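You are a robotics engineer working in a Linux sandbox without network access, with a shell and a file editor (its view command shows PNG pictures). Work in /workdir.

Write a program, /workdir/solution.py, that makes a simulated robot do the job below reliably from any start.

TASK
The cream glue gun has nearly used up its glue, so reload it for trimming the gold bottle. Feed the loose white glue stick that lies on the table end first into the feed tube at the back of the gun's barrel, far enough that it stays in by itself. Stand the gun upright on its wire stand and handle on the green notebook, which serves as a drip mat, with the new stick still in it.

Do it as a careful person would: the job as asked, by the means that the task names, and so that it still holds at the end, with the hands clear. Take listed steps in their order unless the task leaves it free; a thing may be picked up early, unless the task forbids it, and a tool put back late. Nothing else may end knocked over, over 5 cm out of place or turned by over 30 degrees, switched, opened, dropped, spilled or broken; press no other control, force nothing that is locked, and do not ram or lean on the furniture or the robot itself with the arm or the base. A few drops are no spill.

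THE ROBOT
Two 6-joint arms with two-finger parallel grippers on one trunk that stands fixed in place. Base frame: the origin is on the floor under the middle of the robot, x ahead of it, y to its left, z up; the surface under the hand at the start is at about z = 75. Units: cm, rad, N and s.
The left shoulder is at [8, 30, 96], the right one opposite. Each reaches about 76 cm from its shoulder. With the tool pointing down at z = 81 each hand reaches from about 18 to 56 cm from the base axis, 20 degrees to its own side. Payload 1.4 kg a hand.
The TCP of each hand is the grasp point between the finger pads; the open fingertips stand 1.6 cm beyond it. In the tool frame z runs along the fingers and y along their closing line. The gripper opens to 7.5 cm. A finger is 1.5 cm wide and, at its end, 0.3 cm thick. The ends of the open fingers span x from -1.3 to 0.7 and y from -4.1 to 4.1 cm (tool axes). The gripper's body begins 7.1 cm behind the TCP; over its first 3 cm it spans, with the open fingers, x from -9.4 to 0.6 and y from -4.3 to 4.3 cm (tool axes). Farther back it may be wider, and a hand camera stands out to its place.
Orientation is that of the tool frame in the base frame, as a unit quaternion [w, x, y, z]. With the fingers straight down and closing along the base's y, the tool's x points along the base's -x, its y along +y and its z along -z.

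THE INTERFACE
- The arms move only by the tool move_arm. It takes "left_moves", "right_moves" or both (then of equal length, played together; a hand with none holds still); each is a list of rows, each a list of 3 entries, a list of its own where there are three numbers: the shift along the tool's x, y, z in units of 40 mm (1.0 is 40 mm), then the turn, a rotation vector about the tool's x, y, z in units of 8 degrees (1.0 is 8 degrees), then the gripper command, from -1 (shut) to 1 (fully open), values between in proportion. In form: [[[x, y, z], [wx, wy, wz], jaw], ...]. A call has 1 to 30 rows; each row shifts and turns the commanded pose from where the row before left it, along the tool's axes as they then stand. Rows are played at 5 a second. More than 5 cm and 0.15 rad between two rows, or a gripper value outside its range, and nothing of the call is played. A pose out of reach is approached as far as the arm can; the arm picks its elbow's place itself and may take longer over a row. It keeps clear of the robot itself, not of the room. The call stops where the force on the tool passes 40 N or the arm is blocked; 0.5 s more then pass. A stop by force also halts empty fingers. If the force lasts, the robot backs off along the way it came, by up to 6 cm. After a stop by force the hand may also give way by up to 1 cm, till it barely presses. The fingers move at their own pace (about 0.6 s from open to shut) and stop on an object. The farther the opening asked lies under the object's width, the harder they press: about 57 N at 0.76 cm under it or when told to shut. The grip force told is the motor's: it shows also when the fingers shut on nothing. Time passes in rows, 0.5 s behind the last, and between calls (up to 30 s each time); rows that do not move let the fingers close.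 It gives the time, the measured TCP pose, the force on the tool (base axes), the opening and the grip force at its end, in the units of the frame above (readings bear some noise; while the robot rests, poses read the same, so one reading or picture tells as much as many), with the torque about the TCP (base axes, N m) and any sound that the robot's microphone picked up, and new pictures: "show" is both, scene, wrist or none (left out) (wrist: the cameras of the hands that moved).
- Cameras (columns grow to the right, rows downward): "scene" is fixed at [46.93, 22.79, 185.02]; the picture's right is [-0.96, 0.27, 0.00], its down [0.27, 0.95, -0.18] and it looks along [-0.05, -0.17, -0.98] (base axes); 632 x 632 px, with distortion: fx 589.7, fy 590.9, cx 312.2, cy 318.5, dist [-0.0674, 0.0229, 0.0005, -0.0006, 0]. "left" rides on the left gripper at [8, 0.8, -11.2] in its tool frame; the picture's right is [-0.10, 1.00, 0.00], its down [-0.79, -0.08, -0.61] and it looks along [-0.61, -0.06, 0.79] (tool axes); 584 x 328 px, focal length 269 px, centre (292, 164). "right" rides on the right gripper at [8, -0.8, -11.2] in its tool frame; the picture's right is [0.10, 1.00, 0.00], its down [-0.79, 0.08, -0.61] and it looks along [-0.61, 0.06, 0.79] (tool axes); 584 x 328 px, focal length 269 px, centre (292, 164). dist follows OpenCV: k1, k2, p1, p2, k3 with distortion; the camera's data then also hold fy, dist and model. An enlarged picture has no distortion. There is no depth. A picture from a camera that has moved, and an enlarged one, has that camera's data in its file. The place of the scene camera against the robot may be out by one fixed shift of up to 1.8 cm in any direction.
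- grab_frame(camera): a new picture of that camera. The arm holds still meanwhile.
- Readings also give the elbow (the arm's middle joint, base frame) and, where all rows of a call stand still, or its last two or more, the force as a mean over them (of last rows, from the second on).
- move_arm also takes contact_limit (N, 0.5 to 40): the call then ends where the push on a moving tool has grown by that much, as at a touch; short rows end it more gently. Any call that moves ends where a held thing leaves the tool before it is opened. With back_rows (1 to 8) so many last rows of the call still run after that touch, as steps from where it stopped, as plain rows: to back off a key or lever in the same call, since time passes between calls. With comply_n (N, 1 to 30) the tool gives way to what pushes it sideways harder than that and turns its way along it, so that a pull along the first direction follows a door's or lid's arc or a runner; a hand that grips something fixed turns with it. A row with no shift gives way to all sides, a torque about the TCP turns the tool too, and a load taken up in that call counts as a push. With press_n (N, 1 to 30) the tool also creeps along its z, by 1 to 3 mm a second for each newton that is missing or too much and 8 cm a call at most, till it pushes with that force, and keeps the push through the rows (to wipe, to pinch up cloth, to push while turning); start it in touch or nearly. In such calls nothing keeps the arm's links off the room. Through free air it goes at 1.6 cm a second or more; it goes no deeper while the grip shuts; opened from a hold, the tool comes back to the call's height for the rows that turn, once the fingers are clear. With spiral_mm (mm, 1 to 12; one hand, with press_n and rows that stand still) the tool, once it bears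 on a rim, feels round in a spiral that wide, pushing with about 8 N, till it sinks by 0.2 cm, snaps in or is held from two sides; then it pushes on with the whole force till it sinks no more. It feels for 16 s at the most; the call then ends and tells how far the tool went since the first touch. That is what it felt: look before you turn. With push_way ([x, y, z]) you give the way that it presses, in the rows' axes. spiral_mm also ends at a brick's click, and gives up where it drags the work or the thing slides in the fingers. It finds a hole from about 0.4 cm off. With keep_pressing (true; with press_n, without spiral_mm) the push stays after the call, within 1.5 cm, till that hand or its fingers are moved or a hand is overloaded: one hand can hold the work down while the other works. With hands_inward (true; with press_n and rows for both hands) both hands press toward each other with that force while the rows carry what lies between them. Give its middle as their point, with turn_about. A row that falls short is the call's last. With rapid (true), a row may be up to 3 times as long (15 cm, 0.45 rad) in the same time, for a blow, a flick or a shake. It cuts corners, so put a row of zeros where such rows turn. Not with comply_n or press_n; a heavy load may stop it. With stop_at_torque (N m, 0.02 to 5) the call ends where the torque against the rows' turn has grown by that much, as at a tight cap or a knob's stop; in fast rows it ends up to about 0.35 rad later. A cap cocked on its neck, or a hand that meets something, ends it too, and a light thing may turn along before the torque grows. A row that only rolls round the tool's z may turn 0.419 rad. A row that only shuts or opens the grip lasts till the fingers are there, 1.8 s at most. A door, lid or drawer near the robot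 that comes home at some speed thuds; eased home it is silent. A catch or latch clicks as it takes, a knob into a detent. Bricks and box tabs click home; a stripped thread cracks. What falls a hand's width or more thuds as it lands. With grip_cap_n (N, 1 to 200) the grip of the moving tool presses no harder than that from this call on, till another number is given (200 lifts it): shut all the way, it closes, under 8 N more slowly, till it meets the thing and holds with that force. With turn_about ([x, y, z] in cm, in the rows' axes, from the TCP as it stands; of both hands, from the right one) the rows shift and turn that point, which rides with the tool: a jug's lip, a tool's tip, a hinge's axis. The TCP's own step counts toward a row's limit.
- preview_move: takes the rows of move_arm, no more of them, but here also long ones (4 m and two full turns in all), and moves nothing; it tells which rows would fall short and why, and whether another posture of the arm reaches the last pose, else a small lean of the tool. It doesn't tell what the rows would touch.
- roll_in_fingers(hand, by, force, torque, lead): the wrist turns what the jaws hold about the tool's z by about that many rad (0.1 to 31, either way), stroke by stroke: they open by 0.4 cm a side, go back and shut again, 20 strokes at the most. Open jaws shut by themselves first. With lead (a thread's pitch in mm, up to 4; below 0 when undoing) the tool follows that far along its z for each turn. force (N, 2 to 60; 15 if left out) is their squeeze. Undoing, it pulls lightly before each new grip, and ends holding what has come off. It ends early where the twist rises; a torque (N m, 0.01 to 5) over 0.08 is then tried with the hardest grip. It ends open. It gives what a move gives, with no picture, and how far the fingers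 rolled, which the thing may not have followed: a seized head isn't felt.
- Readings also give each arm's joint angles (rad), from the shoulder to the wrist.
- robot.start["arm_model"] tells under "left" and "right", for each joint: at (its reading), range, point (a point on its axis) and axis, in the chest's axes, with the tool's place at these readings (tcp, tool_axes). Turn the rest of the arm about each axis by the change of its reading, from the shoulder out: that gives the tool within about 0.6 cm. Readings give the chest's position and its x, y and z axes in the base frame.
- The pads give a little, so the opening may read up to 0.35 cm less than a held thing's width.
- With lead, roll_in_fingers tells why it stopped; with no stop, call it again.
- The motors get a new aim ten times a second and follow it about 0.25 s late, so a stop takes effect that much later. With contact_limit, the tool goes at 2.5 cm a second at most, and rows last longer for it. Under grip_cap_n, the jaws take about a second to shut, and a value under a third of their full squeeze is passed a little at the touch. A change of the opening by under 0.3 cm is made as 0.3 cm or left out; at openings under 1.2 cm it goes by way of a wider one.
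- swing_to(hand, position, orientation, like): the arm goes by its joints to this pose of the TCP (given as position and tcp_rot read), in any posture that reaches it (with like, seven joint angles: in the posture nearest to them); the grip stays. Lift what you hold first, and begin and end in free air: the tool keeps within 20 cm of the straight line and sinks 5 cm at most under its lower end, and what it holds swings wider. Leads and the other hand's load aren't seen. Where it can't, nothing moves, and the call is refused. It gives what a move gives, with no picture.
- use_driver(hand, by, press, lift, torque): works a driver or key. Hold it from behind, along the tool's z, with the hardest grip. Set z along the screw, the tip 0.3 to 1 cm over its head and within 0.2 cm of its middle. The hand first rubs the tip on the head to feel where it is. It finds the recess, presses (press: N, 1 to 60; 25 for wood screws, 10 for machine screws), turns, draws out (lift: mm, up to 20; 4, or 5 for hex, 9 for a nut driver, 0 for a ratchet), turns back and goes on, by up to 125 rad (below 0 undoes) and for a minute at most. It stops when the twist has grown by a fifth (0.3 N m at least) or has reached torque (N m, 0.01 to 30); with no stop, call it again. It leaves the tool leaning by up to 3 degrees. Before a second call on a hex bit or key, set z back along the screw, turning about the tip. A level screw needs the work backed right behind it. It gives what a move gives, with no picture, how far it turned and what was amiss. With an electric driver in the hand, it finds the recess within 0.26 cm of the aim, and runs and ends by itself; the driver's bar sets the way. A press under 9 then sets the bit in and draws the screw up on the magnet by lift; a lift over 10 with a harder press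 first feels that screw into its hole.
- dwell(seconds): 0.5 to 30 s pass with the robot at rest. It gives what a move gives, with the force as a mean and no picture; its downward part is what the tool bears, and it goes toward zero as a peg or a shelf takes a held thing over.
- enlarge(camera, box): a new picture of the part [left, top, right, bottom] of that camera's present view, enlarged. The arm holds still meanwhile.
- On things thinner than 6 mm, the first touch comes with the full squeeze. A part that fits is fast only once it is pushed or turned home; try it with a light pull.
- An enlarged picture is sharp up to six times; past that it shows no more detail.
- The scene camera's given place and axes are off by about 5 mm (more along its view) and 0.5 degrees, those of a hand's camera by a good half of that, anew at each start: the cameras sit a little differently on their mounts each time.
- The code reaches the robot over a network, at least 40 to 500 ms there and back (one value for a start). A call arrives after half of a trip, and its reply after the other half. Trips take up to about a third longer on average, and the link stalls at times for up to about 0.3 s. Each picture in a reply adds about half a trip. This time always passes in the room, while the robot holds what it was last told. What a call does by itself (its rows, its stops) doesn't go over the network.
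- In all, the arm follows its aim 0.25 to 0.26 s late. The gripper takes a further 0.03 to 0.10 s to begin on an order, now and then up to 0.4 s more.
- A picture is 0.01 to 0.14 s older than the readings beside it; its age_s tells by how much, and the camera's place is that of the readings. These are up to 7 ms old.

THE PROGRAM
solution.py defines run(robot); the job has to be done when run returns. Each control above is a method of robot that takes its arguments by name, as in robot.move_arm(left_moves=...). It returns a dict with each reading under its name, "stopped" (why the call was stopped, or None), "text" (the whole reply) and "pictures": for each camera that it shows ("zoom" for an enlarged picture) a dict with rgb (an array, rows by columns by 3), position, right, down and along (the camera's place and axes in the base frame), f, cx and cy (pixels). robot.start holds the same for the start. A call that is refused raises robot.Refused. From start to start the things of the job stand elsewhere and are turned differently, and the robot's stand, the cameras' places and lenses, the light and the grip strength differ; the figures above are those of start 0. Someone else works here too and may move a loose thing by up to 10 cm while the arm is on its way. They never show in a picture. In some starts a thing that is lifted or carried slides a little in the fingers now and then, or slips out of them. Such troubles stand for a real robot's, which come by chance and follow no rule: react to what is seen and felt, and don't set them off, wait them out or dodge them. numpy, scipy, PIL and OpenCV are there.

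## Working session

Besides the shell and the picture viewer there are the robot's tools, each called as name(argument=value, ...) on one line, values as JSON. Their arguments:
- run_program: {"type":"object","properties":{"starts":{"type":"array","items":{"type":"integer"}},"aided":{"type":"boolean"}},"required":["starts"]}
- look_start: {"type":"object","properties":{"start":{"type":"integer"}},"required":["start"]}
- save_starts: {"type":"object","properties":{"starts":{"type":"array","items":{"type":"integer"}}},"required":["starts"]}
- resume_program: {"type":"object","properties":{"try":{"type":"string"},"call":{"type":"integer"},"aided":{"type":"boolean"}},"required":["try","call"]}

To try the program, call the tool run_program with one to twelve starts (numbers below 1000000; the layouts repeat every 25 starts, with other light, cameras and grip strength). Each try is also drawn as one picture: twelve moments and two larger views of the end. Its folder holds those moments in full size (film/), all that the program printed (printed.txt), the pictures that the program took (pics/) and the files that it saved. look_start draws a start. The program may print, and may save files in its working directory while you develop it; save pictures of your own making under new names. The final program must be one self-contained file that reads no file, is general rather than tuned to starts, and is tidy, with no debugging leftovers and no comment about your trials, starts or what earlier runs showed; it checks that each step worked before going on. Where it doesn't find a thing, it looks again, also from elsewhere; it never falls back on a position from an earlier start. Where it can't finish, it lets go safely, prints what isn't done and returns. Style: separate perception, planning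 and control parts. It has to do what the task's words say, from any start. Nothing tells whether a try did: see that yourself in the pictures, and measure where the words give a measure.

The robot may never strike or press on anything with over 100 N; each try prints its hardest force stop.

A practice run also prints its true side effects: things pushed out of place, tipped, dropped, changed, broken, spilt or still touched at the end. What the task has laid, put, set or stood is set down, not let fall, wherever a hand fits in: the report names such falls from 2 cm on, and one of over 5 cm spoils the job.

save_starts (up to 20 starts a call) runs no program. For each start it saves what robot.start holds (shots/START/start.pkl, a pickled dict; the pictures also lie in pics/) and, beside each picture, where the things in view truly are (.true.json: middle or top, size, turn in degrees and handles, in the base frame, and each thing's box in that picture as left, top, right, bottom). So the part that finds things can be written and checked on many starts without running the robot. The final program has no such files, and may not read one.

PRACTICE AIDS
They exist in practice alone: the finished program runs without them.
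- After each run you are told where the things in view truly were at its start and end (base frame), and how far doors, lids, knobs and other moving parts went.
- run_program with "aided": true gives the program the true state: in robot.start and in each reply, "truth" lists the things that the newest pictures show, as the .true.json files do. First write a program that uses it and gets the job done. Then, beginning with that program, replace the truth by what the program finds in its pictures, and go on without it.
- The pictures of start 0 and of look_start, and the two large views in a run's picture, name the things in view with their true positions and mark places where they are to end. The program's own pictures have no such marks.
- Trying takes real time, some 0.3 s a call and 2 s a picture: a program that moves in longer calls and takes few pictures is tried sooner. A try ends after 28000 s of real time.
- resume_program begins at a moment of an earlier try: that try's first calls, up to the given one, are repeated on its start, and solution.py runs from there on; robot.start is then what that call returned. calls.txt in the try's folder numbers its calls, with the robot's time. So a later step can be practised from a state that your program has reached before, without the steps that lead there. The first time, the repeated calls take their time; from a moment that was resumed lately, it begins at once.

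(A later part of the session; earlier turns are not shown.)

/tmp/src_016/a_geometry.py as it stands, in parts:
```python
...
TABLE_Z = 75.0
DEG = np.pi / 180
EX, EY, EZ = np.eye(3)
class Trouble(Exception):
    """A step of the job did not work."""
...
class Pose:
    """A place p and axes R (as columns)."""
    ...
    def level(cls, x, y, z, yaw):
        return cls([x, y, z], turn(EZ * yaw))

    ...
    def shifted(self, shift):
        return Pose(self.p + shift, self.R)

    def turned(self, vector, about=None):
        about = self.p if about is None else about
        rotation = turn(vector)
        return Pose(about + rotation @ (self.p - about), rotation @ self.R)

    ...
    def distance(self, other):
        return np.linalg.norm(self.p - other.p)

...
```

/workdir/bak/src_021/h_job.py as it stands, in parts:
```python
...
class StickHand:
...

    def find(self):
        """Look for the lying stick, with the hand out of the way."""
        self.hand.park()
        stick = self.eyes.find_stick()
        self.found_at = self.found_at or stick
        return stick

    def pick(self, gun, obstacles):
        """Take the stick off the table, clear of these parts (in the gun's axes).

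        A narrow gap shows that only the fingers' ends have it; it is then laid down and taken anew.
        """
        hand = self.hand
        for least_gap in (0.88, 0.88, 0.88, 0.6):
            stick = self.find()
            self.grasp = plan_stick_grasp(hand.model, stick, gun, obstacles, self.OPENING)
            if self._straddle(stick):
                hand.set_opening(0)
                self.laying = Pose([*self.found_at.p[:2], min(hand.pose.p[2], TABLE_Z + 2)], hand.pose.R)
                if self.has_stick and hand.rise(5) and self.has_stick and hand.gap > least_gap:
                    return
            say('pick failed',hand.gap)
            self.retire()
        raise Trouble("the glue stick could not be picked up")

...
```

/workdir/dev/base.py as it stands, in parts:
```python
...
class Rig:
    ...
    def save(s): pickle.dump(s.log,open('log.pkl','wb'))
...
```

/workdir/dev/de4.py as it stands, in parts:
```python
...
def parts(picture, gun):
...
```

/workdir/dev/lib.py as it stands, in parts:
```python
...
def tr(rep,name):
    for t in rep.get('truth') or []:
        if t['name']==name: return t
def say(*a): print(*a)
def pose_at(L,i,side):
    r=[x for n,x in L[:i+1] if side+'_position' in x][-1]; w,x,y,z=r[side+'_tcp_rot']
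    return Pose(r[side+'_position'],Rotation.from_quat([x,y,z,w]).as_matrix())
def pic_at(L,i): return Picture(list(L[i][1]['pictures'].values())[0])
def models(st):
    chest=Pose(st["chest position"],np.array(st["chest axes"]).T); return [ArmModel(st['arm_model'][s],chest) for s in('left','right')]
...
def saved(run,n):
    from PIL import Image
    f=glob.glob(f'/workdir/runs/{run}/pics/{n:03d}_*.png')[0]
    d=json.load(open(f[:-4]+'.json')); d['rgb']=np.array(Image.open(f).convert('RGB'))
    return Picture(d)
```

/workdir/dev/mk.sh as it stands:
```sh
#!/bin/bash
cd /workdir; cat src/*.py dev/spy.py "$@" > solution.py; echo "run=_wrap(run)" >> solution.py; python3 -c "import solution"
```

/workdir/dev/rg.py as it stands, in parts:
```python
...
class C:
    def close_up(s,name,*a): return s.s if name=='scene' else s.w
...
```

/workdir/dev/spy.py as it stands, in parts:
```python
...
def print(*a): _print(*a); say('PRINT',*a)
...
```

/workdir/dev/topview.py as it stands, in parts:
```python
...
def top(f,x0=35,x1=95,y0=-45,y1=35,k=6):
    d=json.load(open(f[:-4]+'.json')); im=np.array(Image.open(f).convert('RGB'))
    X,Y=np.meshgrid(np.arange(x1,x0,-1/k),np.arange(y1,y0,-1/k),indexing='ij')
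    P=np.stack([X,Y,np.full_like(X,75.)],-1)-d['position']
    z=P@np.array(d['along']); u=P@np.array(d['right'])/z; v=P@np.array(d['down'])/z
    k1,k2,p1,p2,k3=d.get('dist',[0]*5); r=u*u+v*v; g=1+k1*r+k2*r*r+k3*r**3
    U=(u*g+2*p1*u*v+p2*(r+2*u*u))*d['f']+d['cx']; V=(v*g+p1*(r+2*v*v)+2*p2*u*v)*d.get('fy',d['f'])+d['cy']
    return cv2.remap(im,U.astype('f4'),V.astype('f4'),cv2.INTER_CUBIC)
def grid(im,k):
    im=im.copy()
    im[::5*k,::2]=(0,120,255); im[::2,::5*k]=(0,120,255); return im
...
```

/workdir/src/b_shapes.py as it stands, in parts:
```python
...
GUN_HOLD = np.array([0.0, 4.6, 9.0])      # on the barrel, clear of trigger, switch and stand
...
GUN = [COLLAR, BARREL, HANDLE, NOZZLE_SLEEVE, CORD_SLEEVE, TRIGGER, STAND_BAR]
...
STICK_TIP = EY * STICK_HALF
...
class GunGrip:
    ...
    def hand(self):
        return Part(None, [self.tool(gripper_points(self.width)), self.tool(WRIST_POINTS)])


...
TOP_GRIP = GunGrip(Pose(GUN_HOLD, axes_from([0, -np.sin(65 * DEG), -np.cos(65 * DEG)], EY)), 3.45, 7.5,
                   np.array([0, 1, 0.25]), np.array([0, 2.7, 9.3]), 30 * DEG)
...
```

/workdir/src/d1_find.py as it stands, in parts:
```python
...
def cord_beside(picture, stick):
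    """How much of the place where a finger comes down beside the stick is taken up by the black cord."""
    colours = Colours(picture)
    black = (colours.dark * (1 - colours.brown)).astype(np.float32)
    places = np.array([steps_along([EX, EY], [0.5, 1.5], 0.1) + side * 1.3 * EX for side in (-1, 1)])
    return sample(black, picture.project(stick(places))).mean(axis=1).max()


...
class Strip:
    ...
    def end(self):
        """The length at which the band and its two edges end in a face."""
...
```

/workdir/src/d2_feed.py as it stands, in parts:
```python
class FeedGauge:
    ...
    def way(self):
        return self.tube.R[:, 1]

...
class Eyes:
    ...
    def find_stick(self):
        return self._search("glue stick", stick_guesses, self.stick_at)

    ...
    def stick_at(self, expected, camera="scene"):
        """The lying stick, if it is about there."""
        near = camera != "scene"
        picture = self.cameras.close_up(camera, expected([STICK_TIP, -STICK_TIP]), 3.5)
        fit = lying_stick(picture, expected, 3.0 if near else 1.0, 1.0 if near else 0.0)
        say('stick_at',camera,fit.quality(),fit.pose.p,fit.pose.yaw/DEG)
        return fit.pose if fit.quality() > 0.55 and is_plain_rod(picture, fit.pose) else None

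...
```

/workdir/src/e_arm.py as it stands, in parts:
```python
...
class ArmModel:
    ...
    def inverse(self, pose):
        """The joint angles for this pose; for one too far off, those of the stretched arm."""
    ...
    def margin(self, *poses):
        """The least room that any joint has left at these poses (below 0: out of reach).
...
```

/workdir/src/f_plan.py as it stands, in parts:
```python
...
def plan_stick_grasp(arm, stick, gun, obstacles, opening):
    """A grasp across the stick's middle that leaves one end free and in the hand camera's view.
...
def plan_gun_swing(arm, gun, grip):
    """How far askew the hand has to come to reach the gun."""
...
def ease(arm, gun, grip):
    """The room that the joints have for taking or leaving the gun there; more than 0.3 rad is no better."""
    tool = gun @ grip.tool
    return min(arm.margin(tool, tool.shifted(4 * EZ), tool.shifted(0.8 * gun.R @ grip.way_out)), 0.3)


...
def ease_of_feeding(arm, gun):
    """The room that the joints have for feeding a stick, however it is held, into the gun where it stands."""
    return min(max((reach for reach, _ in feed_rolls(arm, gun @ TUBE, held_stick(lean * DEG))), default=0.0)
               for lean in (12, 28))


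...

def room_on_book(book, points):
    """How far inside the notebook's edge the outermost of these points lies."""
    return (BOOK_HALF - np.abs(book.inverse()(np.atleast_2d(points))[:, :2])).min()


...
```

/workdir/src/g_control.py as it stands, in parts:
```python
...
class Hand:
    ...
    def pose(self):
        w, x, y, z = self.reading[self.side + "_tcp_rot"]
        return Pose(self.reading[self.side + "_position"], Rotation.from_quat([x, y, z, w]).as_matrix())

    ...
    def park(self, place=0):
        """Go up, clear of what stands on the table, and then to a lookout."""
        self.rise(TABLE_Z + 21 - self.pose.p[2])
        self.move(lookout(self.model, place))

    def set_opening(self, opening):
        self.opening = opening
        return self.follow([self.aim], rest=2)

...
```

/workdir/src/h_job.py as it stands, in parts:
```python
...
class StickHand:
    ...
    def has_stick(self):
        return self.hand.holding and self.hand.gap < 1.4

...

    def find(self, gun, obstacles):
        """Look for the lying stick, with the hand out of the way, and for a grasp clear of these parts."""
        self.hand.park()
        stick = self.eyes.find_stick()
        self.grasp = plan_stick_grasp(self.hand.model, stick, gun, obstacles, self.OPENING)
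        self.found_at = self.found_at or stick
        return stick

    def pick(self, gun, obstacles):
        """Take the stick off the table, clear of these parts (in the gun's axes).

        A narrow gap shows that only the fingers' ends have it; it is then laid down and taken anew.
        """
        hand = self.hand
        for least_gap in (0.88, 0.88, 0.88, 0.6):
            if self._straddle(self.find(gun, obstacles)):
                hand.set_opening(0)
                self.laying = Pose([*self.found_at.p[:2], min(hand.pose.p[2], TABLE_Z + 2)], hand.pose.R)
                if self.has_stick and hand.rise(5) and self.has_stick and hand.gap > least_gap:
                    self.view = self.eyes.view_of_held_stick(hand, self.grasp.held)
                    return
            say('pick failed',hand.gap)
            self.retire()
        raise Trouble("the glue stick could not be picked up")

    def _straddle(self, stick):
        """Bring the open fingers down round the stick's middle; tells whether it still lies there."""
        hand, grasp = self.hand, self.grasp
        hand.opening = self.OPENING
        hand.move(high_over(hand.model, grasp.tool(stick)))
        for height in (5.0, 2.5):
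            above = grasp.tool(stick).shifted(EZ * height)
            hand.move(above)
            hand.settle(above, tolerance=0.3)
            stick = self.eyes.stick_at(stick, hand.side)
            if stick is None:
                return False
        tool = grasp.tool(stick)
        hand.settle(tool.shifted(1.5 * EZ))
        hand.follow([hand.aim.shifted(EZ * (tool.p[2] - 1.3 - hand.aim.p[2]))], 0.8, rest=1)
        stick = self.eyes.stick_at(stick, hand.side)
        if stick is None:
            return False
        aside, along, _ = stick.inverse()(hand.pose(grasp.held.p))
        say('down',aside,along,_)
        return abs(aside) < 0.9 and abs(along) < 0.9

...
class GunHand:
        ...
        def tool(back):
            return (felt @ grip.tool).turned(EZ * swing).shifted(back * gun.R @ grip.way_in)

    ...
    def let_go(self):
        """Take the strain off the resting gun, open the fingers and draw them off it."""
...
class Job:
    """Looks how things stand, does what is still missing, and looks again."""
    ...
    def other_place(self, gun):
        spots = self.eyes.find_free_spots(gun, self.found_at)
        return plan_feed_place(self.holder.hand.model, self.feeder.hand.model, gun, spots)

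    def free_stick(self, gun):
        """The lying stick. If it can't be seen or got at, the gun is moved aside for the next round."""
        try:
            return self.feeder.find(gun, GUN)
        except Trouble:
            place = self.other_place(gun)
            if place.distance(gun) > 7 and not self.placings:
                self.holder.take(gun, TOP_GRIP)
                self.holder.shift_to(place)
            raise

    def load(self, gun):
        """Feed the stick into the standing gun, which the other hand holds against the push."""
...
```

View /workdir/pics/m.png

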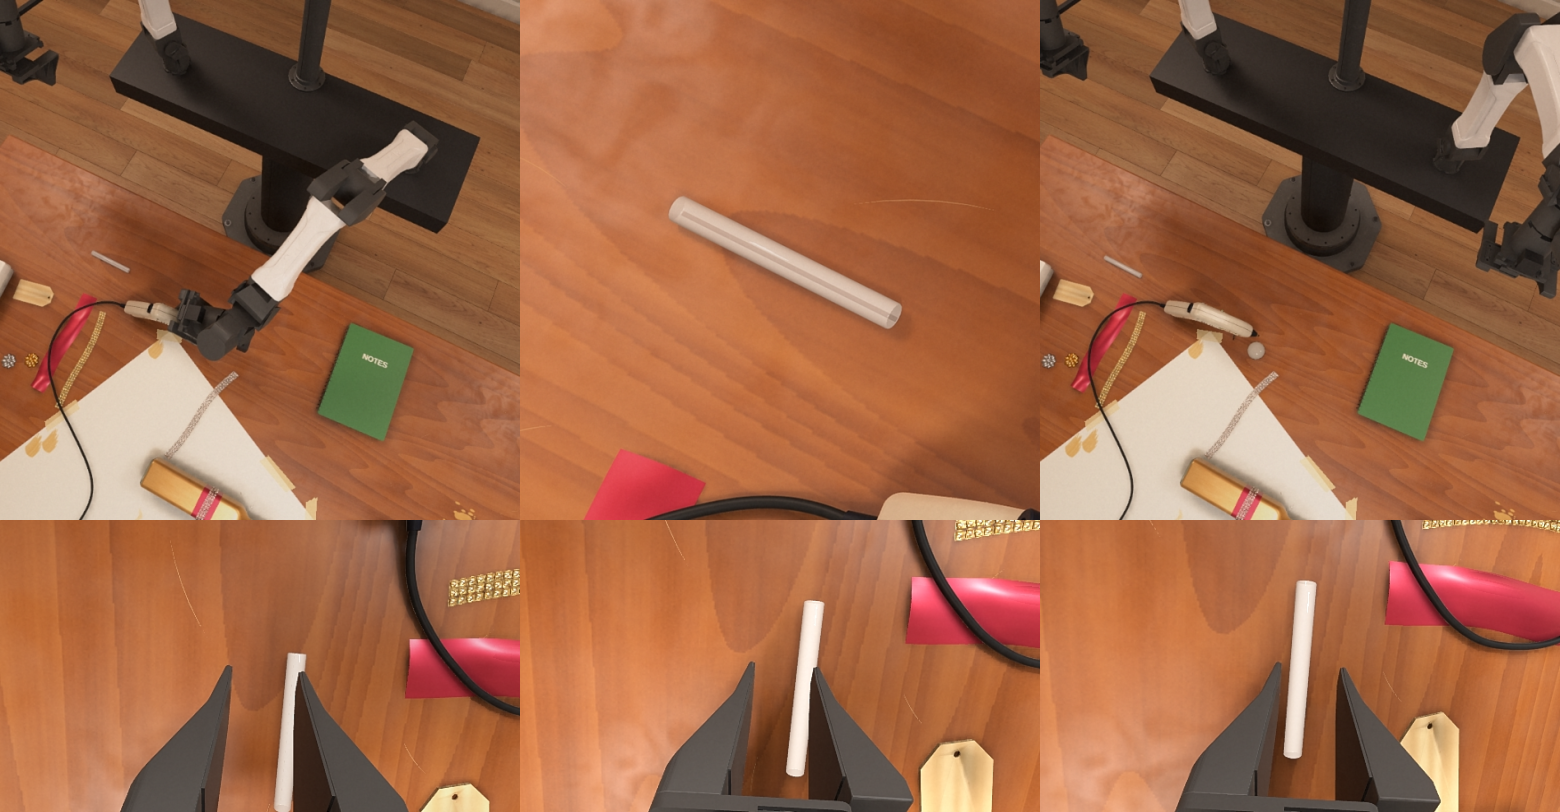

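run_program(starts=[415], aided=true)

```text
start 415: the program ran to its end; ended at 131 s after 121 calls; force stops 0; side effects: none; picture: runs/039_start415/film.png
truly, at the start (base frame, cm): glue stick middle [55.0, -22.0, 75.5], turned 0.0 degrees; glue gun feed tube top [62.0, -1.2, 84.9], turned 0.0 degrees; glue gun middle [62.0, -2.3, 81.4], turned -90.0 degrees; notebook middle [53.3, 41.6, 75.6], turned 94.0 degrees; wooden gift tag middle [69.5, -34.0, 75.1], turned -78.0 degrees; heat switch middle [60.3, -4.5, 82.0], slid to 0.0 (shut 0.0, open 0.6); glue gun trigger middle [62.0, -3.4, 79.4], slid to -0.0 (shut 0.0, open 1.4); wire stand middle [62.0, 4.2, 76.0], turned to -0.0 degrees (shut 0.0, open 62.0); box lid middle [72.5, -46.0, 80.2], turned -84.0 degrees; gift box middle [72.5, -46.0, 77.6], turned -84.0 degrees; red satin ribbon middle [75.0, -21.6, 75.2], its own corners [[63.4, -20.2, 75.0], [63.7, -23.9, 75.0], [86.4, -22.5, 75.7], [86.4, -19.2, 75.1]], 100% lying open; gold rhinestone strip middle [76.4, -15.9, 75.1], its own corners [[65.1, -16.8, 75.1], [65.3, -18.2, 75.1], [87.9, -15.7, 75.1], [87.7, -14.2, 75.1]], 100% lying open; silver rhinestone strip middle [75.2, 13.0, 75.1], its own corners [[64.6, 16.7, 75.1], [64.2, 15.2, 75.1], [86.1, 10.1, 75.1], [86.5, 11.6, 75.1]], 100% lying open; glue stick cup middle [71.5, -58.5, 78.0], turned -90.0 degrees
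truly, at the end (base frame, cm): glue stick middle [57.6, 40.6, 88.7], turned 124.0 degrees; glue gun feed tube top [53.6, 42.4, 86.2], turned 66.0 degrees; glue gun middle [54.6, 42.0, 82.7], turned -24.0 degrees; notebook middle [53.3, 41.6, 75.6], turned 94.0 degrees; wire stand middle [48.7, 44.6, 77.3], turned to -0.0 degrees (shut 0.0, open 62.0); heat switch middle [56.0, 39.5, 83.3], slid to 0.0 (shut 0.0, open 0.6); glue gun trigger middle [55.7, 41.5, 80.7], slid to -0.0 (shut 0.0, open 1.4)
truly, parts that move: heat switch slides from 0 (shut) to 6 (open) mm: 0 at the start, 0 to 0 on the way, 0 at the end; glue gun trigger slides from 0 (shut) to 14 (open) mm: -0 at the start, -0 to -0 on the way, -0 at the end; wire stand turns from 0 (shut) to 62 (open) degrees: -0 at the start, -0 to 0.4 on the way, -0 at the end; dial turns from 0 (shut) to 355 (open) degrees: 0 at the start, 0 to 0 on the way, 0 at the end
Done: the stick is 3.9 cm deep in the gun, which stands on the notebook.
```

```bash
cd /workdir/dev; export OMP_NUM_THREADS=1; python3 - <<'E' | grep -v "^rod"
from lib import *
g=[];mx=[]
for d in glob.glob('/workdir/runs/03[3-6]_start*/log.pkl')+glob.glob('/workdir/runs/028_start*/log.pkl'):
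    L=pickle.load(open(d,'rb')); v=[r['right_finger_gap'] for n,r in L if r.get('right_finger_gap',9)<2.5]
    if v: g.append(v[0]); mx.append(max(v))
print(np.sort(g)); print(np.sort(mx)[-10:])
L=load('039_start415'); arm=models(L[0][1])[1]
for i in range(32,50):
    n,r=L[i]
    if '_aim_right' in r:
        p=pose_at(L,i,'right'); a=Pose(*r['_aim_right']); print(i,n,r['time_s'],p.p,a.p-p.p,round(arm.margin(a),2),arm.inverse(a),r['right_wrist_force'])
    else: print(i,n,(tr(r,'glue stick') or {}).get('centre'))
print(arm.limits.T)
# the earlier try: tool poses from the cameras' places
mount=pose_at(L,3,'right').inverse()@pic_at(L,3).pose
for n in (41,44):
    t=saved('038_start415',n).pose@mount.inverse(); print(n,t.p,arm.inverse(t),round(arm.margin(t),2))
E
grep -n "say(" ../src/h_job.py | head -12; grep -n "def stick_at" -A10 ../src/*.py
```

```text
[0.   0.   0.94 0.97 0.98 0.99 0.99 0.99 0.99 0.99 0.99 0.99 0.99 0.99 0.99 0.99 0.99 0.99 0.99 0.99 0.99 0.99 0.99 0.99 0.99 0.99 0.99 0.99 0.99 0.99 0.99 1.   1.   1.   1.   1.   1.   1.   1.
 1.   1.01 1.01 1.01 1.01 1.01 1.01 1.01 1.01 1.01]
[1.01 1.01 1.01 1.01 1.01 1.02 1.03 1.05 1.06 1.08]
32 grab_frame:scene [55.0, -22.0, 75.5]
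33 enlarge:scene [55.0, -22.0, 75.5]
34 move_arm: 32.7 [ 53.9  -23.36  92.91] [-0.03  0.24 -0.39] 0.12 [-0.1   0.94  0.84  1.42  1.08  1.46] [6.7, -1.3, 1.6]
35 move_arm: 34.5 [ 55.07 -23.48  82.17] [-0.2   0.26 -0.65] 0.43 [-0.1   1.08  1.01  1.1   1.08  1.46] [5.0, -1.7, 0.7]
36 move_arm: 35.4 [ 54.67 -23.25  81.33] [ 0.03  0.28 -0.32] 0.42 [-0.1   1.1   1.    1.11  1.08  1.46] [-11.4, 2.7, 0.5]
37 enlarge:right [55.0, -22.0, 75.5]
38 move_arm: 36.6 [ 55.21 -22.62  79.21] [-0.12  0.17 -0.64] 0.49 [-0.08  1.14  1.01  1.04  1.08  1.46] [-2.3, 0.4, 1.8]
39 move_arm: 37.5 [ 55.08 -22.55  78.27] [ 0.05  0.26 -0.2 ] 0.5 [-0.08  1.16  1.    1.04  1.08  1.46] [-9.0, 0.8, 0.5]
40 move_arm: 38.3 [ 54.96 -22.32  78.12] [0.19 0.13 0.57] 0.5 [-0.08  1.14  1.01  1.04  1.09  1.46] [2.7, -1.1, -1.2]
41 move_arm: 39.1 [ 54.88 -22.43  78.48] [ 0.44 -0.01  0.81] 0.47 [-0.08  1.14  0.99  1.06  1.09  1.46] [3.8, -0.3, -3.0]
42 enlarge:right [55.0, -22.0, 75.5]
43 move_arm: 40.4 [ 55.67 -22.62  78.57] [-0.03 -0.05 -0.62] 0.49 [-0.09  1.17  0.98  1.03  1.08  1.46] [-3.2, 0.6, 0.9]
44 move_arm: 41.4 [ 55.32 -22.68  77.48] [-0.11 -0.03 -0.5 ] 0.49 [-0.09  1.19  0.98  1.03  1.08  1.46] [-4.5, 1.0, 1.7]
45 move_arm: 42.8 [ 55.27 -22.58  76.9 ] [-0.06 -0.13 -2.1 ] 0.49 [-0.09  1.24  0.98  0.99  1.08  1.46] [-8.0, 0.2, 5.5]
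46 enlarge:right [55.0, -22.0, 75.5]
47 move_arm: 44.5 [ 55.06 -22.54  76.89] [ 0.15 -0.17 -2.09] 0.49 [-0.09  1.24  0.98  0.99  1.08  1.46] [-7.4, -0.6, 5.6]
48 move_arm: 45.5 [ 54.93 -22.62  79.01] [ 0.28 -0.09  0.79] 0.44 [-0.09  1.14  0.97  1.1   1.08  1.46] [8.3, -2.2, -2.3]
49 enlarge:right [54.8, -22.1, 77.5]
[[-2.58 -1.54  0.49 -1.54  0.03 -2.06]
 [ 3.02  2.06  3.05  1.54  3.11  2.06]]
41 [ 54.78 -23.38  81.48] [-0.1   1.08  1.01  1.11  1.09  1.46] 0.43
44 [ 57.16 -27.09  78.23] [-0.17  1.37  0.57  1.3   1.09  1.36] 0.08
57:            say('pick failed',hand.gap)
80:        say('down',aside,along,_)
108:        say('tip',gauge.tip,gauge.held(STICK_TIP),gauge.held.R[:,1])
114:            say('tip',gauge.tip,slant/DEG)
137:            say('dab',gauge.tip)
144:            say('entered?',gauge.tip,tdepth())
172:            say('push',force,progress,depth,'true',tdepth(),gauge.tip)
289:        say('gripped',hand.gap)
314:        say('lifted',gap,self.hand.gap,gt())
350:            say('lower',hand.pose.p-tool.p,height-hand.pose.p[2],gt())
354:        say('rested',hand.pose.p-tool.p,gt())
453:            say('final',room_on_book(book, gun(FEET)),room_on_book(book, gun(NOZZLE)))
../src/d2_feed.py:119:    def stick_at(self, expected, camera="scene"):
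../src/d2_feed.py-120-        """The lying stick, if it is about there."""
../src/d2_feed.py-121-        near = camera != "scene"
../src/d2_feed.py-122-        picture = self.cameras.close_up(camera, expected([STICK_TIP, -STICK_TIP]), 3.5)
../src/d2_feed.py-123-        fit = lying_stick(picture, expected, 3.0 if near else 1.0, 1.0 if near else 0.0)
../src/d2_feed.py-124-        say('stick_at',camera,fit.quality(),fit.pose.p,fit.pose.yaw/DEG)
../src/d2_feed.py-125-        return fit.pose if fit.quality() > 0.55 and is_plain_rod(picture, fit.pose) else None
../src/d2_feed.py-126-
../src/d2_feed.py-127-    def book_at(self, expected, camera):
../src/d2_feed.py-128-        """The notebook, if it is about there."""
../src/d2_feed.py-129-        return lying_book(self.cameras.close_up(camera, expected(BOOK[0].points), 3), expected)
```

```bash
cd /workdir; export OMP_NUM_THREADS=1; python3 - <<'E'
def sub(p,a,b):
    s=open(p).read(); assert s.count(a)==1,(p,a,s.count(a)); open(p,'w').write(s.replace(a,b))
sub('src/d2_feed.py','''    def book_at(self, expected, camera):''','''    def cord_lies_by(self, stick):
        picture = self.cameras.close_up("scene", stick([STICK_TIP, -STICK_TIP]), 3.5)
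        say('cord',cord_beside(picture, stick))
        return cord_beside(picture, stick) > 0.1

    def book_at(self, expected, camera):''')
sub('src/f_plan.py','''def room_on_book(book, points):''','''def lies_behind(gun, stick):
    """Whether the stick lies by the gun's butt, or by the stretch of cord that swings with it."""
    return np.linalg.norm(stick.p - gun(-13 * EY)) < 9


def swung_aside(gun, stick):
    """The gun with its butt and cord turned away from the stick that lies behind it."""
    front_end = max((gun.inverse() @ stick)([STICK_TIP, -STICK_TIP]), key=lambda end: end[1])
    return gun.turned(-np.sign(front_end[0]) * 14 * DEG * EZ, gun(GUN_HOLD))


def room_on_book(book, points):''')
p='src/h_job.py'
sub(p,'self.hand.gap < 1.4','self.hand.gap < 1.25')
sub(p,'''    def find(self, gun, obstacles):
        """Look for the lying stick, with the hand out of the way, and for a grasp clear of these parts."""
        self.hand.park()
        stick = self.eyes.find_stick()
        self.grasp = plan_stick_grasp(self.hand.model, stick, gun, obstacles, self.OPENING)
        self.found_at = self.found_at or stick
        return stick
''','''    def find(self):
        """Look for the lying stick, with the hand out of the way."""
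        self.hand.park()
        return self.eyes.find_stick()

    def choose_grasp(self, stick, gun, obstacles):
        if lies_behind(gun, stick) and self.eyes.cord_lies_by(stick):
            raise Trouble("the gun's cord lies against the glue stick")
        self.grasp = plan_stick_grasp(self.hand.model, stick, gun, obstacles, self.OPENING)
        self.found_at = self.found_at or stick
''')
sub(p,'''            if self._straddle(self.find(gun, obstacles)):
                hand.set_opening(0)
                self.laying = Pose([*self.found_at.p[:2], min(hand.pose.p[2], TABLE_Z + 2)], hand.pose.R)
''','''            stick = self.find()
            self.choose_grasp(stick, gun, obstacles)
            if self._straddle(stick):
                hand.set_opening(0)
                place = [*self.found_at.p[:2], min(hand.pose.p[2], TABLE_Z + 2)]
                self.laying = Pose(place, hand.pose.R) if self.has_stick else None
''')
sub(p,'''it is then laid down and taken anew.
''','''it is then laid down and taken anew.
        A wide one shows that they have caught something else; they then open on the spot.
''')
sub(p,'''            stick = self.eyes.stick_at(stick, hand.side)
            if stick is None:
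                return False
''','''            stick = self.eyes.stick_at(stick, hand.side)
            if stick is None or hand.model.margin(grasp.tool(stick).shifted(2.5 * EZ)) < 0:
                return False
''')
sub(p,'''        try:
            return self.feeder.find(gun, GUN)
        except Trouble:
            place = self.other_place(gun)
            if place.distance(gun) > 7 and not self.placings:
''','''        in_the_way = False
        try:
            stick = self.feeder.find()
            in_the_way = lies_behind(gun, stick)
            self.feeder.choose_grasp(stick, gun, GUN)
            return stick
        except Trouble:
            place = swung_aside(gun, stick) if in_the_way else self.other_place(gun)
            if in_the_way or (place.distance(gun) > 7 and not self.placings):
''')
E
cat > dev/letgo.py <<'E'

# ---- development only: resume with the left hand on the gun ----
def run(robot):
    job=Job(robot); h=job.holder
    if h.hand.holding:
        h.grip=TOP_GRIP; g=h.hand.pose@TOP_GRIP.tool.inverse(); h.gun=Pose.level(*g.p[:2],TABLE_Z,g.yaw); h.let_go()
    job.run()
E
sh dev/mk.sh dev/letgo.py; cd dev; python3 - <<'E'
from lib import *
L=load('039_start415'); la,ra=models(L[0][1])
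for x in (52,57,62):
  for y in (-14.6,-9.6,-4.6):
    g=Pose.level(x,y,75,0)
    print(x,y,[(s,round(ease_of_feeding(ra,p),2),round(ease(la,p,TOP_GRIP),2)) for s in (-14,0,14,28) for p in [g.turned(s*DEG*EZ,g(GUN_HOLD))]].__repr__().replace('np.float64',''),round(plan_gun_swing(la,g,TOP_GRIP)/DEG))
E
for r in 036_start273 034_start255 029_start22; do grep -n grab_frame ../runs/$r/calls.txt | sed -n 6,9p | tr '\n' ';'; echo; done
```

```text
52 -14.6 [(-14, (0.54), (-0.25)), (0, (0.66), 0.3), (14, (0.87), 0.3), (28, (0.93), 0.3)] 0
52 -9.6 [(-14, (0.54), (-0.04)), (0, (0.7), 0.3), (14, (0.83), 0.3), (28, (0.99), 0.3)] 0
52 -4.6 [(-14, (0.58), (0.04)), (0, (0.68), 0.3), (14, (0.83), 0.3), (28, (0.94), 0.3)] 0
57 -14.6 [(-14, (0.66), (-0.25)), (0, (0.8), (0.04)), (14, (0.93), 0.3), (28, (0.9), 0.3)] 4
57 -9.6 [(-14, (0.69), (-0.25)), (0, (0.73), (0.3)), (14, (0.91), 0.3), (28, (0.92), 0.3)] 0
57 -4.6 [(-14, (0.63), (-0.25)), (0, (0.77), 0.3), (14, (0.86), 0.3), (28, (0.93), 0.3)] 0
62 -14.6 [(-14, (0.78), (-0.25)), (0, (0.82), (-0.25)), (14, (0.98), (-0.25)), (28, (0.6), 0.3)] 22
62 -9.6 [(-14, (0.73), (-0.25)), (0, (0.8), (-0.25)), (14, (0.93), (0.25)), (28, (0.64), 0.3)] 14
62 -4.6 [(-14, (0.68), (-0.25)), (0, (0.83), (-0.25)), (14, (0.88), 0.3), (28, (0.63), 0.3)] 10
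10:10 8.9 s grab_frame;30:30 42.6 s grab_frame;39:39 55.4 s grab_frame;58:58 78.0 s grab_frame;
10:10 10.7 s grab_frame;27:27 30.5 s grab_frame;36:36 45.4 s grab_frame;53:53 69.0 s grab_frame;
25:25 24.2 s grab_frame;34:34 39.3 s grab_frame;94:94 110.6 s grab_frame;97:97 114.4 s grab_frame;
```

resume_program(try="038_start419", call=38, aided=true)

```text
start 419: the program ran to its end; ended at 318 s after 171 calls; force stops 0; side effects: none; picture: runs/040_start419/film.png
truly, at the start (base frame, cm): glue stick middle [50.0, -22.0, 75.5], turned 0.0 degrees; glue gun feed tube top [57.0, -1.2, 84.9], turned 0.0 degrees; glue gun middle [57.0, -2.3, 81.4], turned -90.0 degrees; notebook middle [52.0, 38.5, 75.6], turned 94.0 degrees; wooden gift tag middle [64.5, -34.0, 75.1], turned -78.0 degrees; heat switch middle [55.3, -4.5, 82.0], slid to 0.0 (shut 0.0, open 0.6); box lid middle [67.5, -46.0, 80.2], turned -84.0 degrees; glue gun trigger middle [57.0, -3.4, 79.4], slid to -0.0 (shut 0.0, open 1.4); wire stand middle [57.0, 4.2, 76.0], turned to -0.0 degrees (shut 0.0, open 62.0); gift box middle [67.5, -46.0, 77.6], turned -84.0 degrees; red satin ribbon middle [70.0, -21.6, 75.2], its own corners [[58.4, -20.2, 75.0], [58.7, -23.9, 75.0], [81.4, -22.5, 75.7], [81.4, -19.2, 75.1]], 100% lying open; gold rhinestone strip middle [71.4, -15.9, 75.1], its own corners [[60.1, -16.8, 75.1], [60.3, -18.2, 75.1], [82.9, -15.7, 75.1], [82.7, -14.2, 75.1]], 100% lying open; silver rhinestone strip middle [70.2, 13.0, 75.1], its own corners [[59.6, 16.7, 75.1], [59.2, 15.2, 75.1], [81.1, 10.1, 75.1], [81.5, 11.6, 75.1]], 100% lying open; gold rosette middle [77.5, -26.0, 75.4], turned -80.0 degrees; glue stick cup middle [66.5, -58.5, 78.0],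 turned -90.0 degrees; silver rosette middle [80.0, -30.5, 75.4], turned -60.0 degrees
truly, at the end (base frame, cm): glue stick middle [56.1, 37.6, 88.7], turned 44.0 degrees; glue gun feed tube top [52.2, 39.3, 86.2], turned 66.0 degrees; glue gun middle [53.2, 38.9, 82.7], turned -24.0 degrees; notebook middle [52.0, 38.5, 75.6], turned 94.0 degrees; wire stand middle [47.3, 41.5, 77.3], turned to 0.1 degrees (shut 0.0, open 62.0); heat switch middle [54.6, 36.4, 83.3], slid to 0.0 (shut 0.0, open 0.6); box lid middle [67.5, -46.0, 80.2], turned -84.0 degrees
truly, parts that move: heat switch slides from 0 (shut) to 6 (open) mm: 0 at the start, 0 to 0 on the way, 0 at the end; glue gun trigger slides from 0 (shut) to 14 (open) mm: -0 at the start, -0 to -0 on the way, -0 at the end; wire stand turns from 0 (shut) to 62 (open) degrees: -0 at the start, -0 to 0.5 on the way, 0.1 at the end; red socket switch turns from -11 (shut) to 11 (open) degrees: 11 at the start, 11 to 11 on the way, 11 at the end
Trouble: the gun's cord lies against the glue stick.
Done: the stick is 4.0 cm deep in the gun, which stands on the notebook.
```

```bash
cd /workdir/dev; export OMP_NUM_THREADS=1; python3 ev.py 040; grep -n "cord\|lifted\|rested\|pick failed\|STOP\|TEXT" ../runs/040_start419/log.txt | cut -c1-140; cat > seq.py <<'E'
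import sys,glob,numpy as np,cv2
from topview import top,grid
from PIL import Image
rows=[]
for run in sys.argv[1:]:
    fs=sorted(glob.glob(f'/workdir/runs/{run}/pics/*_scene.png')); ims=[top(f,40,88,-40,12,7) for f in fs]
    keep=[0]
    for i in range(1,len(ims)):
        if np.mean(np.abs(ims[i].astype(int)-ims[keep[-1]]).max(-1)>40)>.01: keep.append(i)
    keep=keep[:4]+keep[4:][-1:]
    t=[cv2.putText(grid(ims[i],7),run[-3:]+':'+fs[i][-13:-10],(5,20),0,.6,(255,255,0),2) for i in keep]
    rows.append(np.hstack(t+[t[0]*0]*(5-len(t))))
Image.fromarray(np.vstack(rows)).save('/workdir/pics/m.png')
E
python3 seq.py 040_start419
```

```text
040_start419 172c 315s depth 4.04 tilt 0 z 82.7 feet 1.6 noz 1.2 yaw 66 stand 0.1 moved: gold.strip 1.8/2, red.ribbon 2.6/-0
     Trouble: the gun's cord lies against the glue stick. | Done: the stick is 4.0 cm deep in the gun, which stands on the notebook.
4:[17] cord 0.48
10:[32] lifted 3.53 3.53 ([56.4, -1.7, 86.8], 1.0, 5)
19:[46] rested [-0.   -0.15  0.05] ([57.6, -2.4, 81.4], 14.0, 0)
21:[47] PRINT Trouble: the gun's cord lies against the glue stick.
25:[62] cord 0.0
28:[66] cord 0.0
74:[144] lifted 3.53 3.52 ([56.3, -1.9, 86.4], 13.0, 6)
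86:[159] rested [ 0.4   0.13 -0.24] ([53.2, 38.8, 82.7], 66.0, 0)
```

View /workdir/pics/m.png

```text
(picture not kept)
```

```bash
cd /workdir; export OMP_NUM_THREADS=1; python3 - <<'E'
def sub(p,a,b):
    s=open(p).read(); assert s.count(a)==1,(p,a,s.count(a)); open(p,'w').write(s.replace(a,b))
sub('src/f_plan.py','''def swung_aside(gun, stick):
    """The gun with its butt and cord turned away from the stick that lies behind it."""
    front_end = max((gun.inverse() @ stick)([STICK_TIP, -STICK_TIP]), key=lambda end: end[1])
    return gun.turned(-np.sign(front_end[0]) * 14 * DEG * EZ, gun(GUN_HOLD))
''','''def plan_giving_way(arm, gun, stick):
    """The gun with its butt and cord swung away from the stick, if that helps and the arm can do it."""
    if not lies_behind(gun, stick):
        return None
    front_end = max((gun.inverse() @ stick)([STICK_TIP, -STICK_TIP]), key=lambda end: end[1])
    places = [gun.turned(-np.sign(front_end[0]) * swing * DEG * EZ, gun(GUN_HOLD)) for swing in (14, 21, 28)]
    return next((place for place in places if ease(arm, place, TOP_GRIP) > 0.1), None)
''')
sub('src/h_job.py','''        in_the_way = False
        try:
            stick = self.feeder.find()
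            in_the_way = lies_behind(gun, stick)
''','''        stick = None
        try:
            stick = self.feeder.find()
''')
sub('src/h_job.py','''            place = swung_aside(gun, stick) if in_the_way else self.other_place(gun)
            if in_the_way or (''','''            swung = stick and plan_giving_way(self.holder.hand.model, gun, stick)
            place = swung or self.other_place(gun)
            if swung or (''')
E
sh dev/mk.sh dev/letgo.py; echo built
```

```text
built
```

resume_program(try="036_start273", call=39, aided=true)

```text
start 273: the program ran to its end; ended at 385 s after 263 calls; force stops 0; side effects: none; picture: runs/041_start273/film.png
truly, at the start (base frame, cm): glue stick middle [50.0, -22.0, 75.5], turned 0.0 degrees; glue gun feed tube top [57.0, -1.2, 84.9], turned 0.0 degrees; glue gun middle [57.0, -2.3, 81.4], turned -90.0 degrees; notebook middle [46.4, 28.5, 75.6], turned 112.0 degrees; wooden gift tag middle [64.5, -34.0, 75.1], turned -78.0 degrees; heat switch middle [55.3, -4.5, 82.0], slid to 0.0 (shut 0.0, open 0.6); glue gun trigger middle [57.0, -3.4, 79.4], slid to -0.0 (shut 0.0, open 1.4); box lid middle [67.5, -46.0, 80.2], turned -84.0 degrees; wire stand middle [57.0, 4.2, 76.0], turned to -0.0 degrees (shut 0.0, open 62.0); red satin ribbon middle [70.0, -21.6, 75.2], its own corners [[58.4, -20.2, 75.0], [58.7, -23.9, 75.0], [81.4, -22.5, 75.7], [81.4, -19.2, 75.1]], 100% lying open; gold rhinestone strip middle [71.4, -15.9, 75.1], its own corners [[60.1, -16.8, 75.1], [60.3, -18.2, 75.1], [82.9, -15.7, 75.1], [82.7, -14.2, 75.1]], 100% lying open; silver rhinestone strip middle [70.2, 13.0, 75.1], its own corners [[59.6, 16.7, 75.1], [59.2, 15.2, 75.1], [81.1, 10.1,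 75.1], [81.5, 11.6, 75.1]], 100% lying open; gold rosette middle [77.5, -26.0, 75.4], turned -80.0 degrees; glue stick cup middle [66.5, -58.5, 78.0], turned -90.0 degrees; silver rosette middle [80.0, -30.5, 75.4], turned -60.0 degrees
truly, at the end (base frame, cm): glue stick middle [50.6, 28.3, 88.9], turned 113.0 degrees; glue gun feed tube top [46.1, 28.7, 86.2], turned 85.0 degrees; glue gun middle [47.2, 28.6, 82.7], turned -5.0 degrees; notebook middle [46.4, 28.5, 75.6], turned 112.0 degrees; wire stand middle [40.7, 29.2, 77.3], turned to -0.0 degrees (shut 0.0, open 62.0); heat switch middle [49.8, 26.7, 83.3], slid to 0.6 (shut 0.0, open 0.6); glue gun trigger middle [48.3, 28.5, 80.7], slid to -0.0 (shut 0.0, open 1.4); box lid middle [67.5, -46.0, 80.2], turned -84.0 degrees; wooden gift tag middle [64.5, -34.0, 75.1], turned -78.0 degrees
truly, parts that move: heat switch slides from 0 (shut) to 6 (open) mm: 0 at the start, 0 to 6 on the way, 6 at the end; glue gun trigger slides from 0 (shut) to 14 (open) mm: -0 at the start, -0 to -0 on the way, -0 at the end; wire stand turns from 0 (shut) to 62 (open) degrees: -0 at the start, -0 to 0.5 on the way, -0 at the end; red socket switch turns from -11 (shut) to 11 (open) degrees: 11 at the start, 11 to 11 on the way, 11 at the end
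Trouble: the gun's cord lies against the glue stick.
Trouble: the glue gun has slipped out of the fingers.
Trouble: the glue gun has slipped out of the fingers.
Done: the stick is 3.8 cm deep in the gun, which stands on the notebook.
```

resume_program(try="034_start255", call=36, aided=true)

```text
start 255: the program ran to its end; ended at 267 s after 159 calls; force stops 0; side effects: none; picture: runs/042_start255/film.png
truly, at the start (base frame, cm): glue stick middle [45.0, -27.0, 75.5], turned 0.0 degrees; glue gun feed tube top [52.0, -6.2, 84.9], turned 0.0 degrees; glue gun middle [52.0, -7.3, 81.4], turned -90.0 degrees; notebook middle [42.1, 24.2, 75.6], turned 100.0 degrees; heat switch middle [50.3, -9.5, 82.0], slid to 0.0 (shut 0.0, open 0.6); wooden gift tag middle [59.5, -39.0, 75.1], turned -78.0 degrees; glue gun trigger middle [52.0, -8.4, 79.4], slid to -0.0 (shut 0.0, open 1.4); red satin ribbon middle [65.0, -26.6, 75.2], its own corners [[53.4, -25.2, 75.0], [53.7, -28.9, 75.0], [76.4, -27.5, 75.7], [76.4, -24.2, 75.1]], 100% lying open; gold rhinestone strip middle [66.4, -20.9, 75.1], its own corners [[55.1, -21.8, 75.1], [55.3, -23.2, 75.1], [77.9, -20.7, 75.1], [77.7, -19.2, 75.1]], 100% lying open; box lid middle [62.5, -51.0, 80.2], turned -84.0 degrees; gift box middle [62.5, -51.0, 77.6], turned -84.0 degrees; wire stand middle [52.0, -0.8, 76.0], turned to -0.0 degrees (shut 0.0, open 62.0); gold rosette middle [72.5, -31.0, 75.4], turned -80.0 degrees; silver rhinestone strip middle [65.2, 8.0, 75.1], its own corners [[54.6, 11.7, 75.1], [54.2, 10.2, 75.1], [76.1, 5.1, 75.1], [76.5, 6.6, 75.1]], 100% lying open; silver rosette middle [75.0, -35.5, 75.4], turned -60.0 degrees; paint dish middle [72.0, 52.0, 76.7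], turned -90.0 degrees
truly, at the end (base frame, cm): glue stick middle [45.5, 27.1, 88.9], turned -47.0 degrees; glue gun feed tube top [42.0, 24.3, 86.2], turned 129.0 degrees; glue gun middle [42.8, 25.0, 82.7], turned 39.0 degrees; notebook middle [42.1, 24.2, 75.6], turned 100.0 degrees; wire stand middle [37.9, 20.9, 77.3], turned to 0.1 degrees (shut 0.0, open 62.0); box lid middle [62.5, -51.0, 80.2], turned -84.0 degrees; wooden gift tag middle [59.5, -39.0, 75.1], turned -78.0 degrees; gift box middle [62.5, -51.0, 77.6], turned -84.0 degrees; glue stick cup middle [61.5, -63.5, 78.0], turned -90.0 degrees
truly, parts that move: heat switch slides from 0 (shut) to 6 (open) mm: 0 at the start, 0 to 0 on the way, 0 at the end; glue gun trigger slides from 0 (shut) to 14 (open) mm: -0 at the start, -0 to -0 on the way, -0 at the end; wire stand turns from 0 (shut) to 62 (open) degrees: -0 at the start, -0 to 1 on the way, 0.1 at the end; red socket switch turns from -11 (shut) to 11 (open) degrees: 11 at the start, 11 to 11 on the way, 11 at the end
Trouble: the gun's cord lies against the glue stick.
Done: the stick is 3.8 cm deep in the gun, which stands on the notebook.
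```

resume_program(try="029_start22", call=34, aided=true)

```text
start 22: the program ran to its end; ended at 210 s after 154 calls; force stops 0; side effects: none; picture: runs/043_start22/film.png
truly, at the start (base frame, cm): glue stick middle [50.0, -27.0, 75.5], turned 0.0 degrees; glue gun feed tube top [57.0, -6.2, 84.9], turned 0.0 degrees; glue gun middle [57.0, -7.3, 81.4], turned -90.0 degrees; notebook middle [46.6, 24.9, 75.6], turned 123.0 degrees; glue gun trigger middle [57.0, -8.4, 79.4], slid to -0.0 (shut 0.0, open 1.4); wooden gift tag middle [64.5, -39.0, 75.1], turned -78.0 degrees; red satin ribbon middle [70.0, -26.6, 75.2], its own corners [[58.4, -25.2, 75.0], [58.7, -28.9, 75.0], [81.4, -27.5, 75.7], [81.4, -24.2, 75.1]], 100% lying open; gold rhinestone strip middle [71.4, -20.9, 75.1], its own corners [[60.1, -21.8, 75.1], [60.3, -23.2, 75.1], [82.9, -20.7, 75.1], [82.7, -19.2, 75.1]], 100% lying open; box lid middle [67.5, -51.0, 80.2], turned -84.0 degrees; wire stand middle [57.0, -0.8, 76.0], turned to -0.0 degrees (shut 0.0, open 62.0); gift box middle [67.5, -51.0, 77.6], turned -84.0 degrees; silver rhinestone strip middle [70.2, 8.0, 75.1], its own corners [[59.6, 11.7, 75.1], [59.2, 10.2, 75.1], [81.1, 5.1, 75.1], [81.5, 6.6, 75.1]], 100% lying open; glue stick cup middle [66.5, -63.5, 78.0], turned -90.0 degrees
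truly, at the end (base frame, cm): glue stick middle [51.1, 25.4, 88.9], turned 159.0 degrees; glue gun feed tube top [46.6, 24.8, 86.2], turned 96.0 degrees; glue gun middle [47.7, 24.9, 82.7], turned 6.0 degrees; notebook middle [46.6, 24.9, 75.6], turned 123.0 degrees; heat switch middle [50.1, 23.5, 83.3], slid to 0.0 (shut 0.0, open 0.6); glue gun trigger middle [48.8, 25.1, 80.7], slid to -0.0 (shut 0.0, open 1.4); wire stand middle [41.2, 24.2, 77.3], turned to 0.6 degrees (shut 0.0, open 62.0); box lid middle [67.5, -51.0, 80.2], turned -84.0 degrees; wooden gift tag middle [64.5, -39.0, 75.1], turned -78.0 degrees
truly, parts that move: glue gun trigger slides from 0 (shut) to 14 (open) mm: -0 at the start, -0 to -0 on the way, -0 at the end; wire stand turns from 0 (shut) to 62 (open) degrees: -0 at the start, -0 to 0.7 on the way, 0.6 at the end; heat switch slides from 0 (shut) to 6 (open) mm: 0 at the start, 0 to 0 on the way, 0 at the end; red socket switch turns from -11 (shut) to 11 (open) degrees: 11 at the start, 11 to 11 on the way, 11 at the end
Trouble: the gun's cord lies against the glue stick.
Done: the stick is 3.4 cm deep in the gun, which stands on the notebook.
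```

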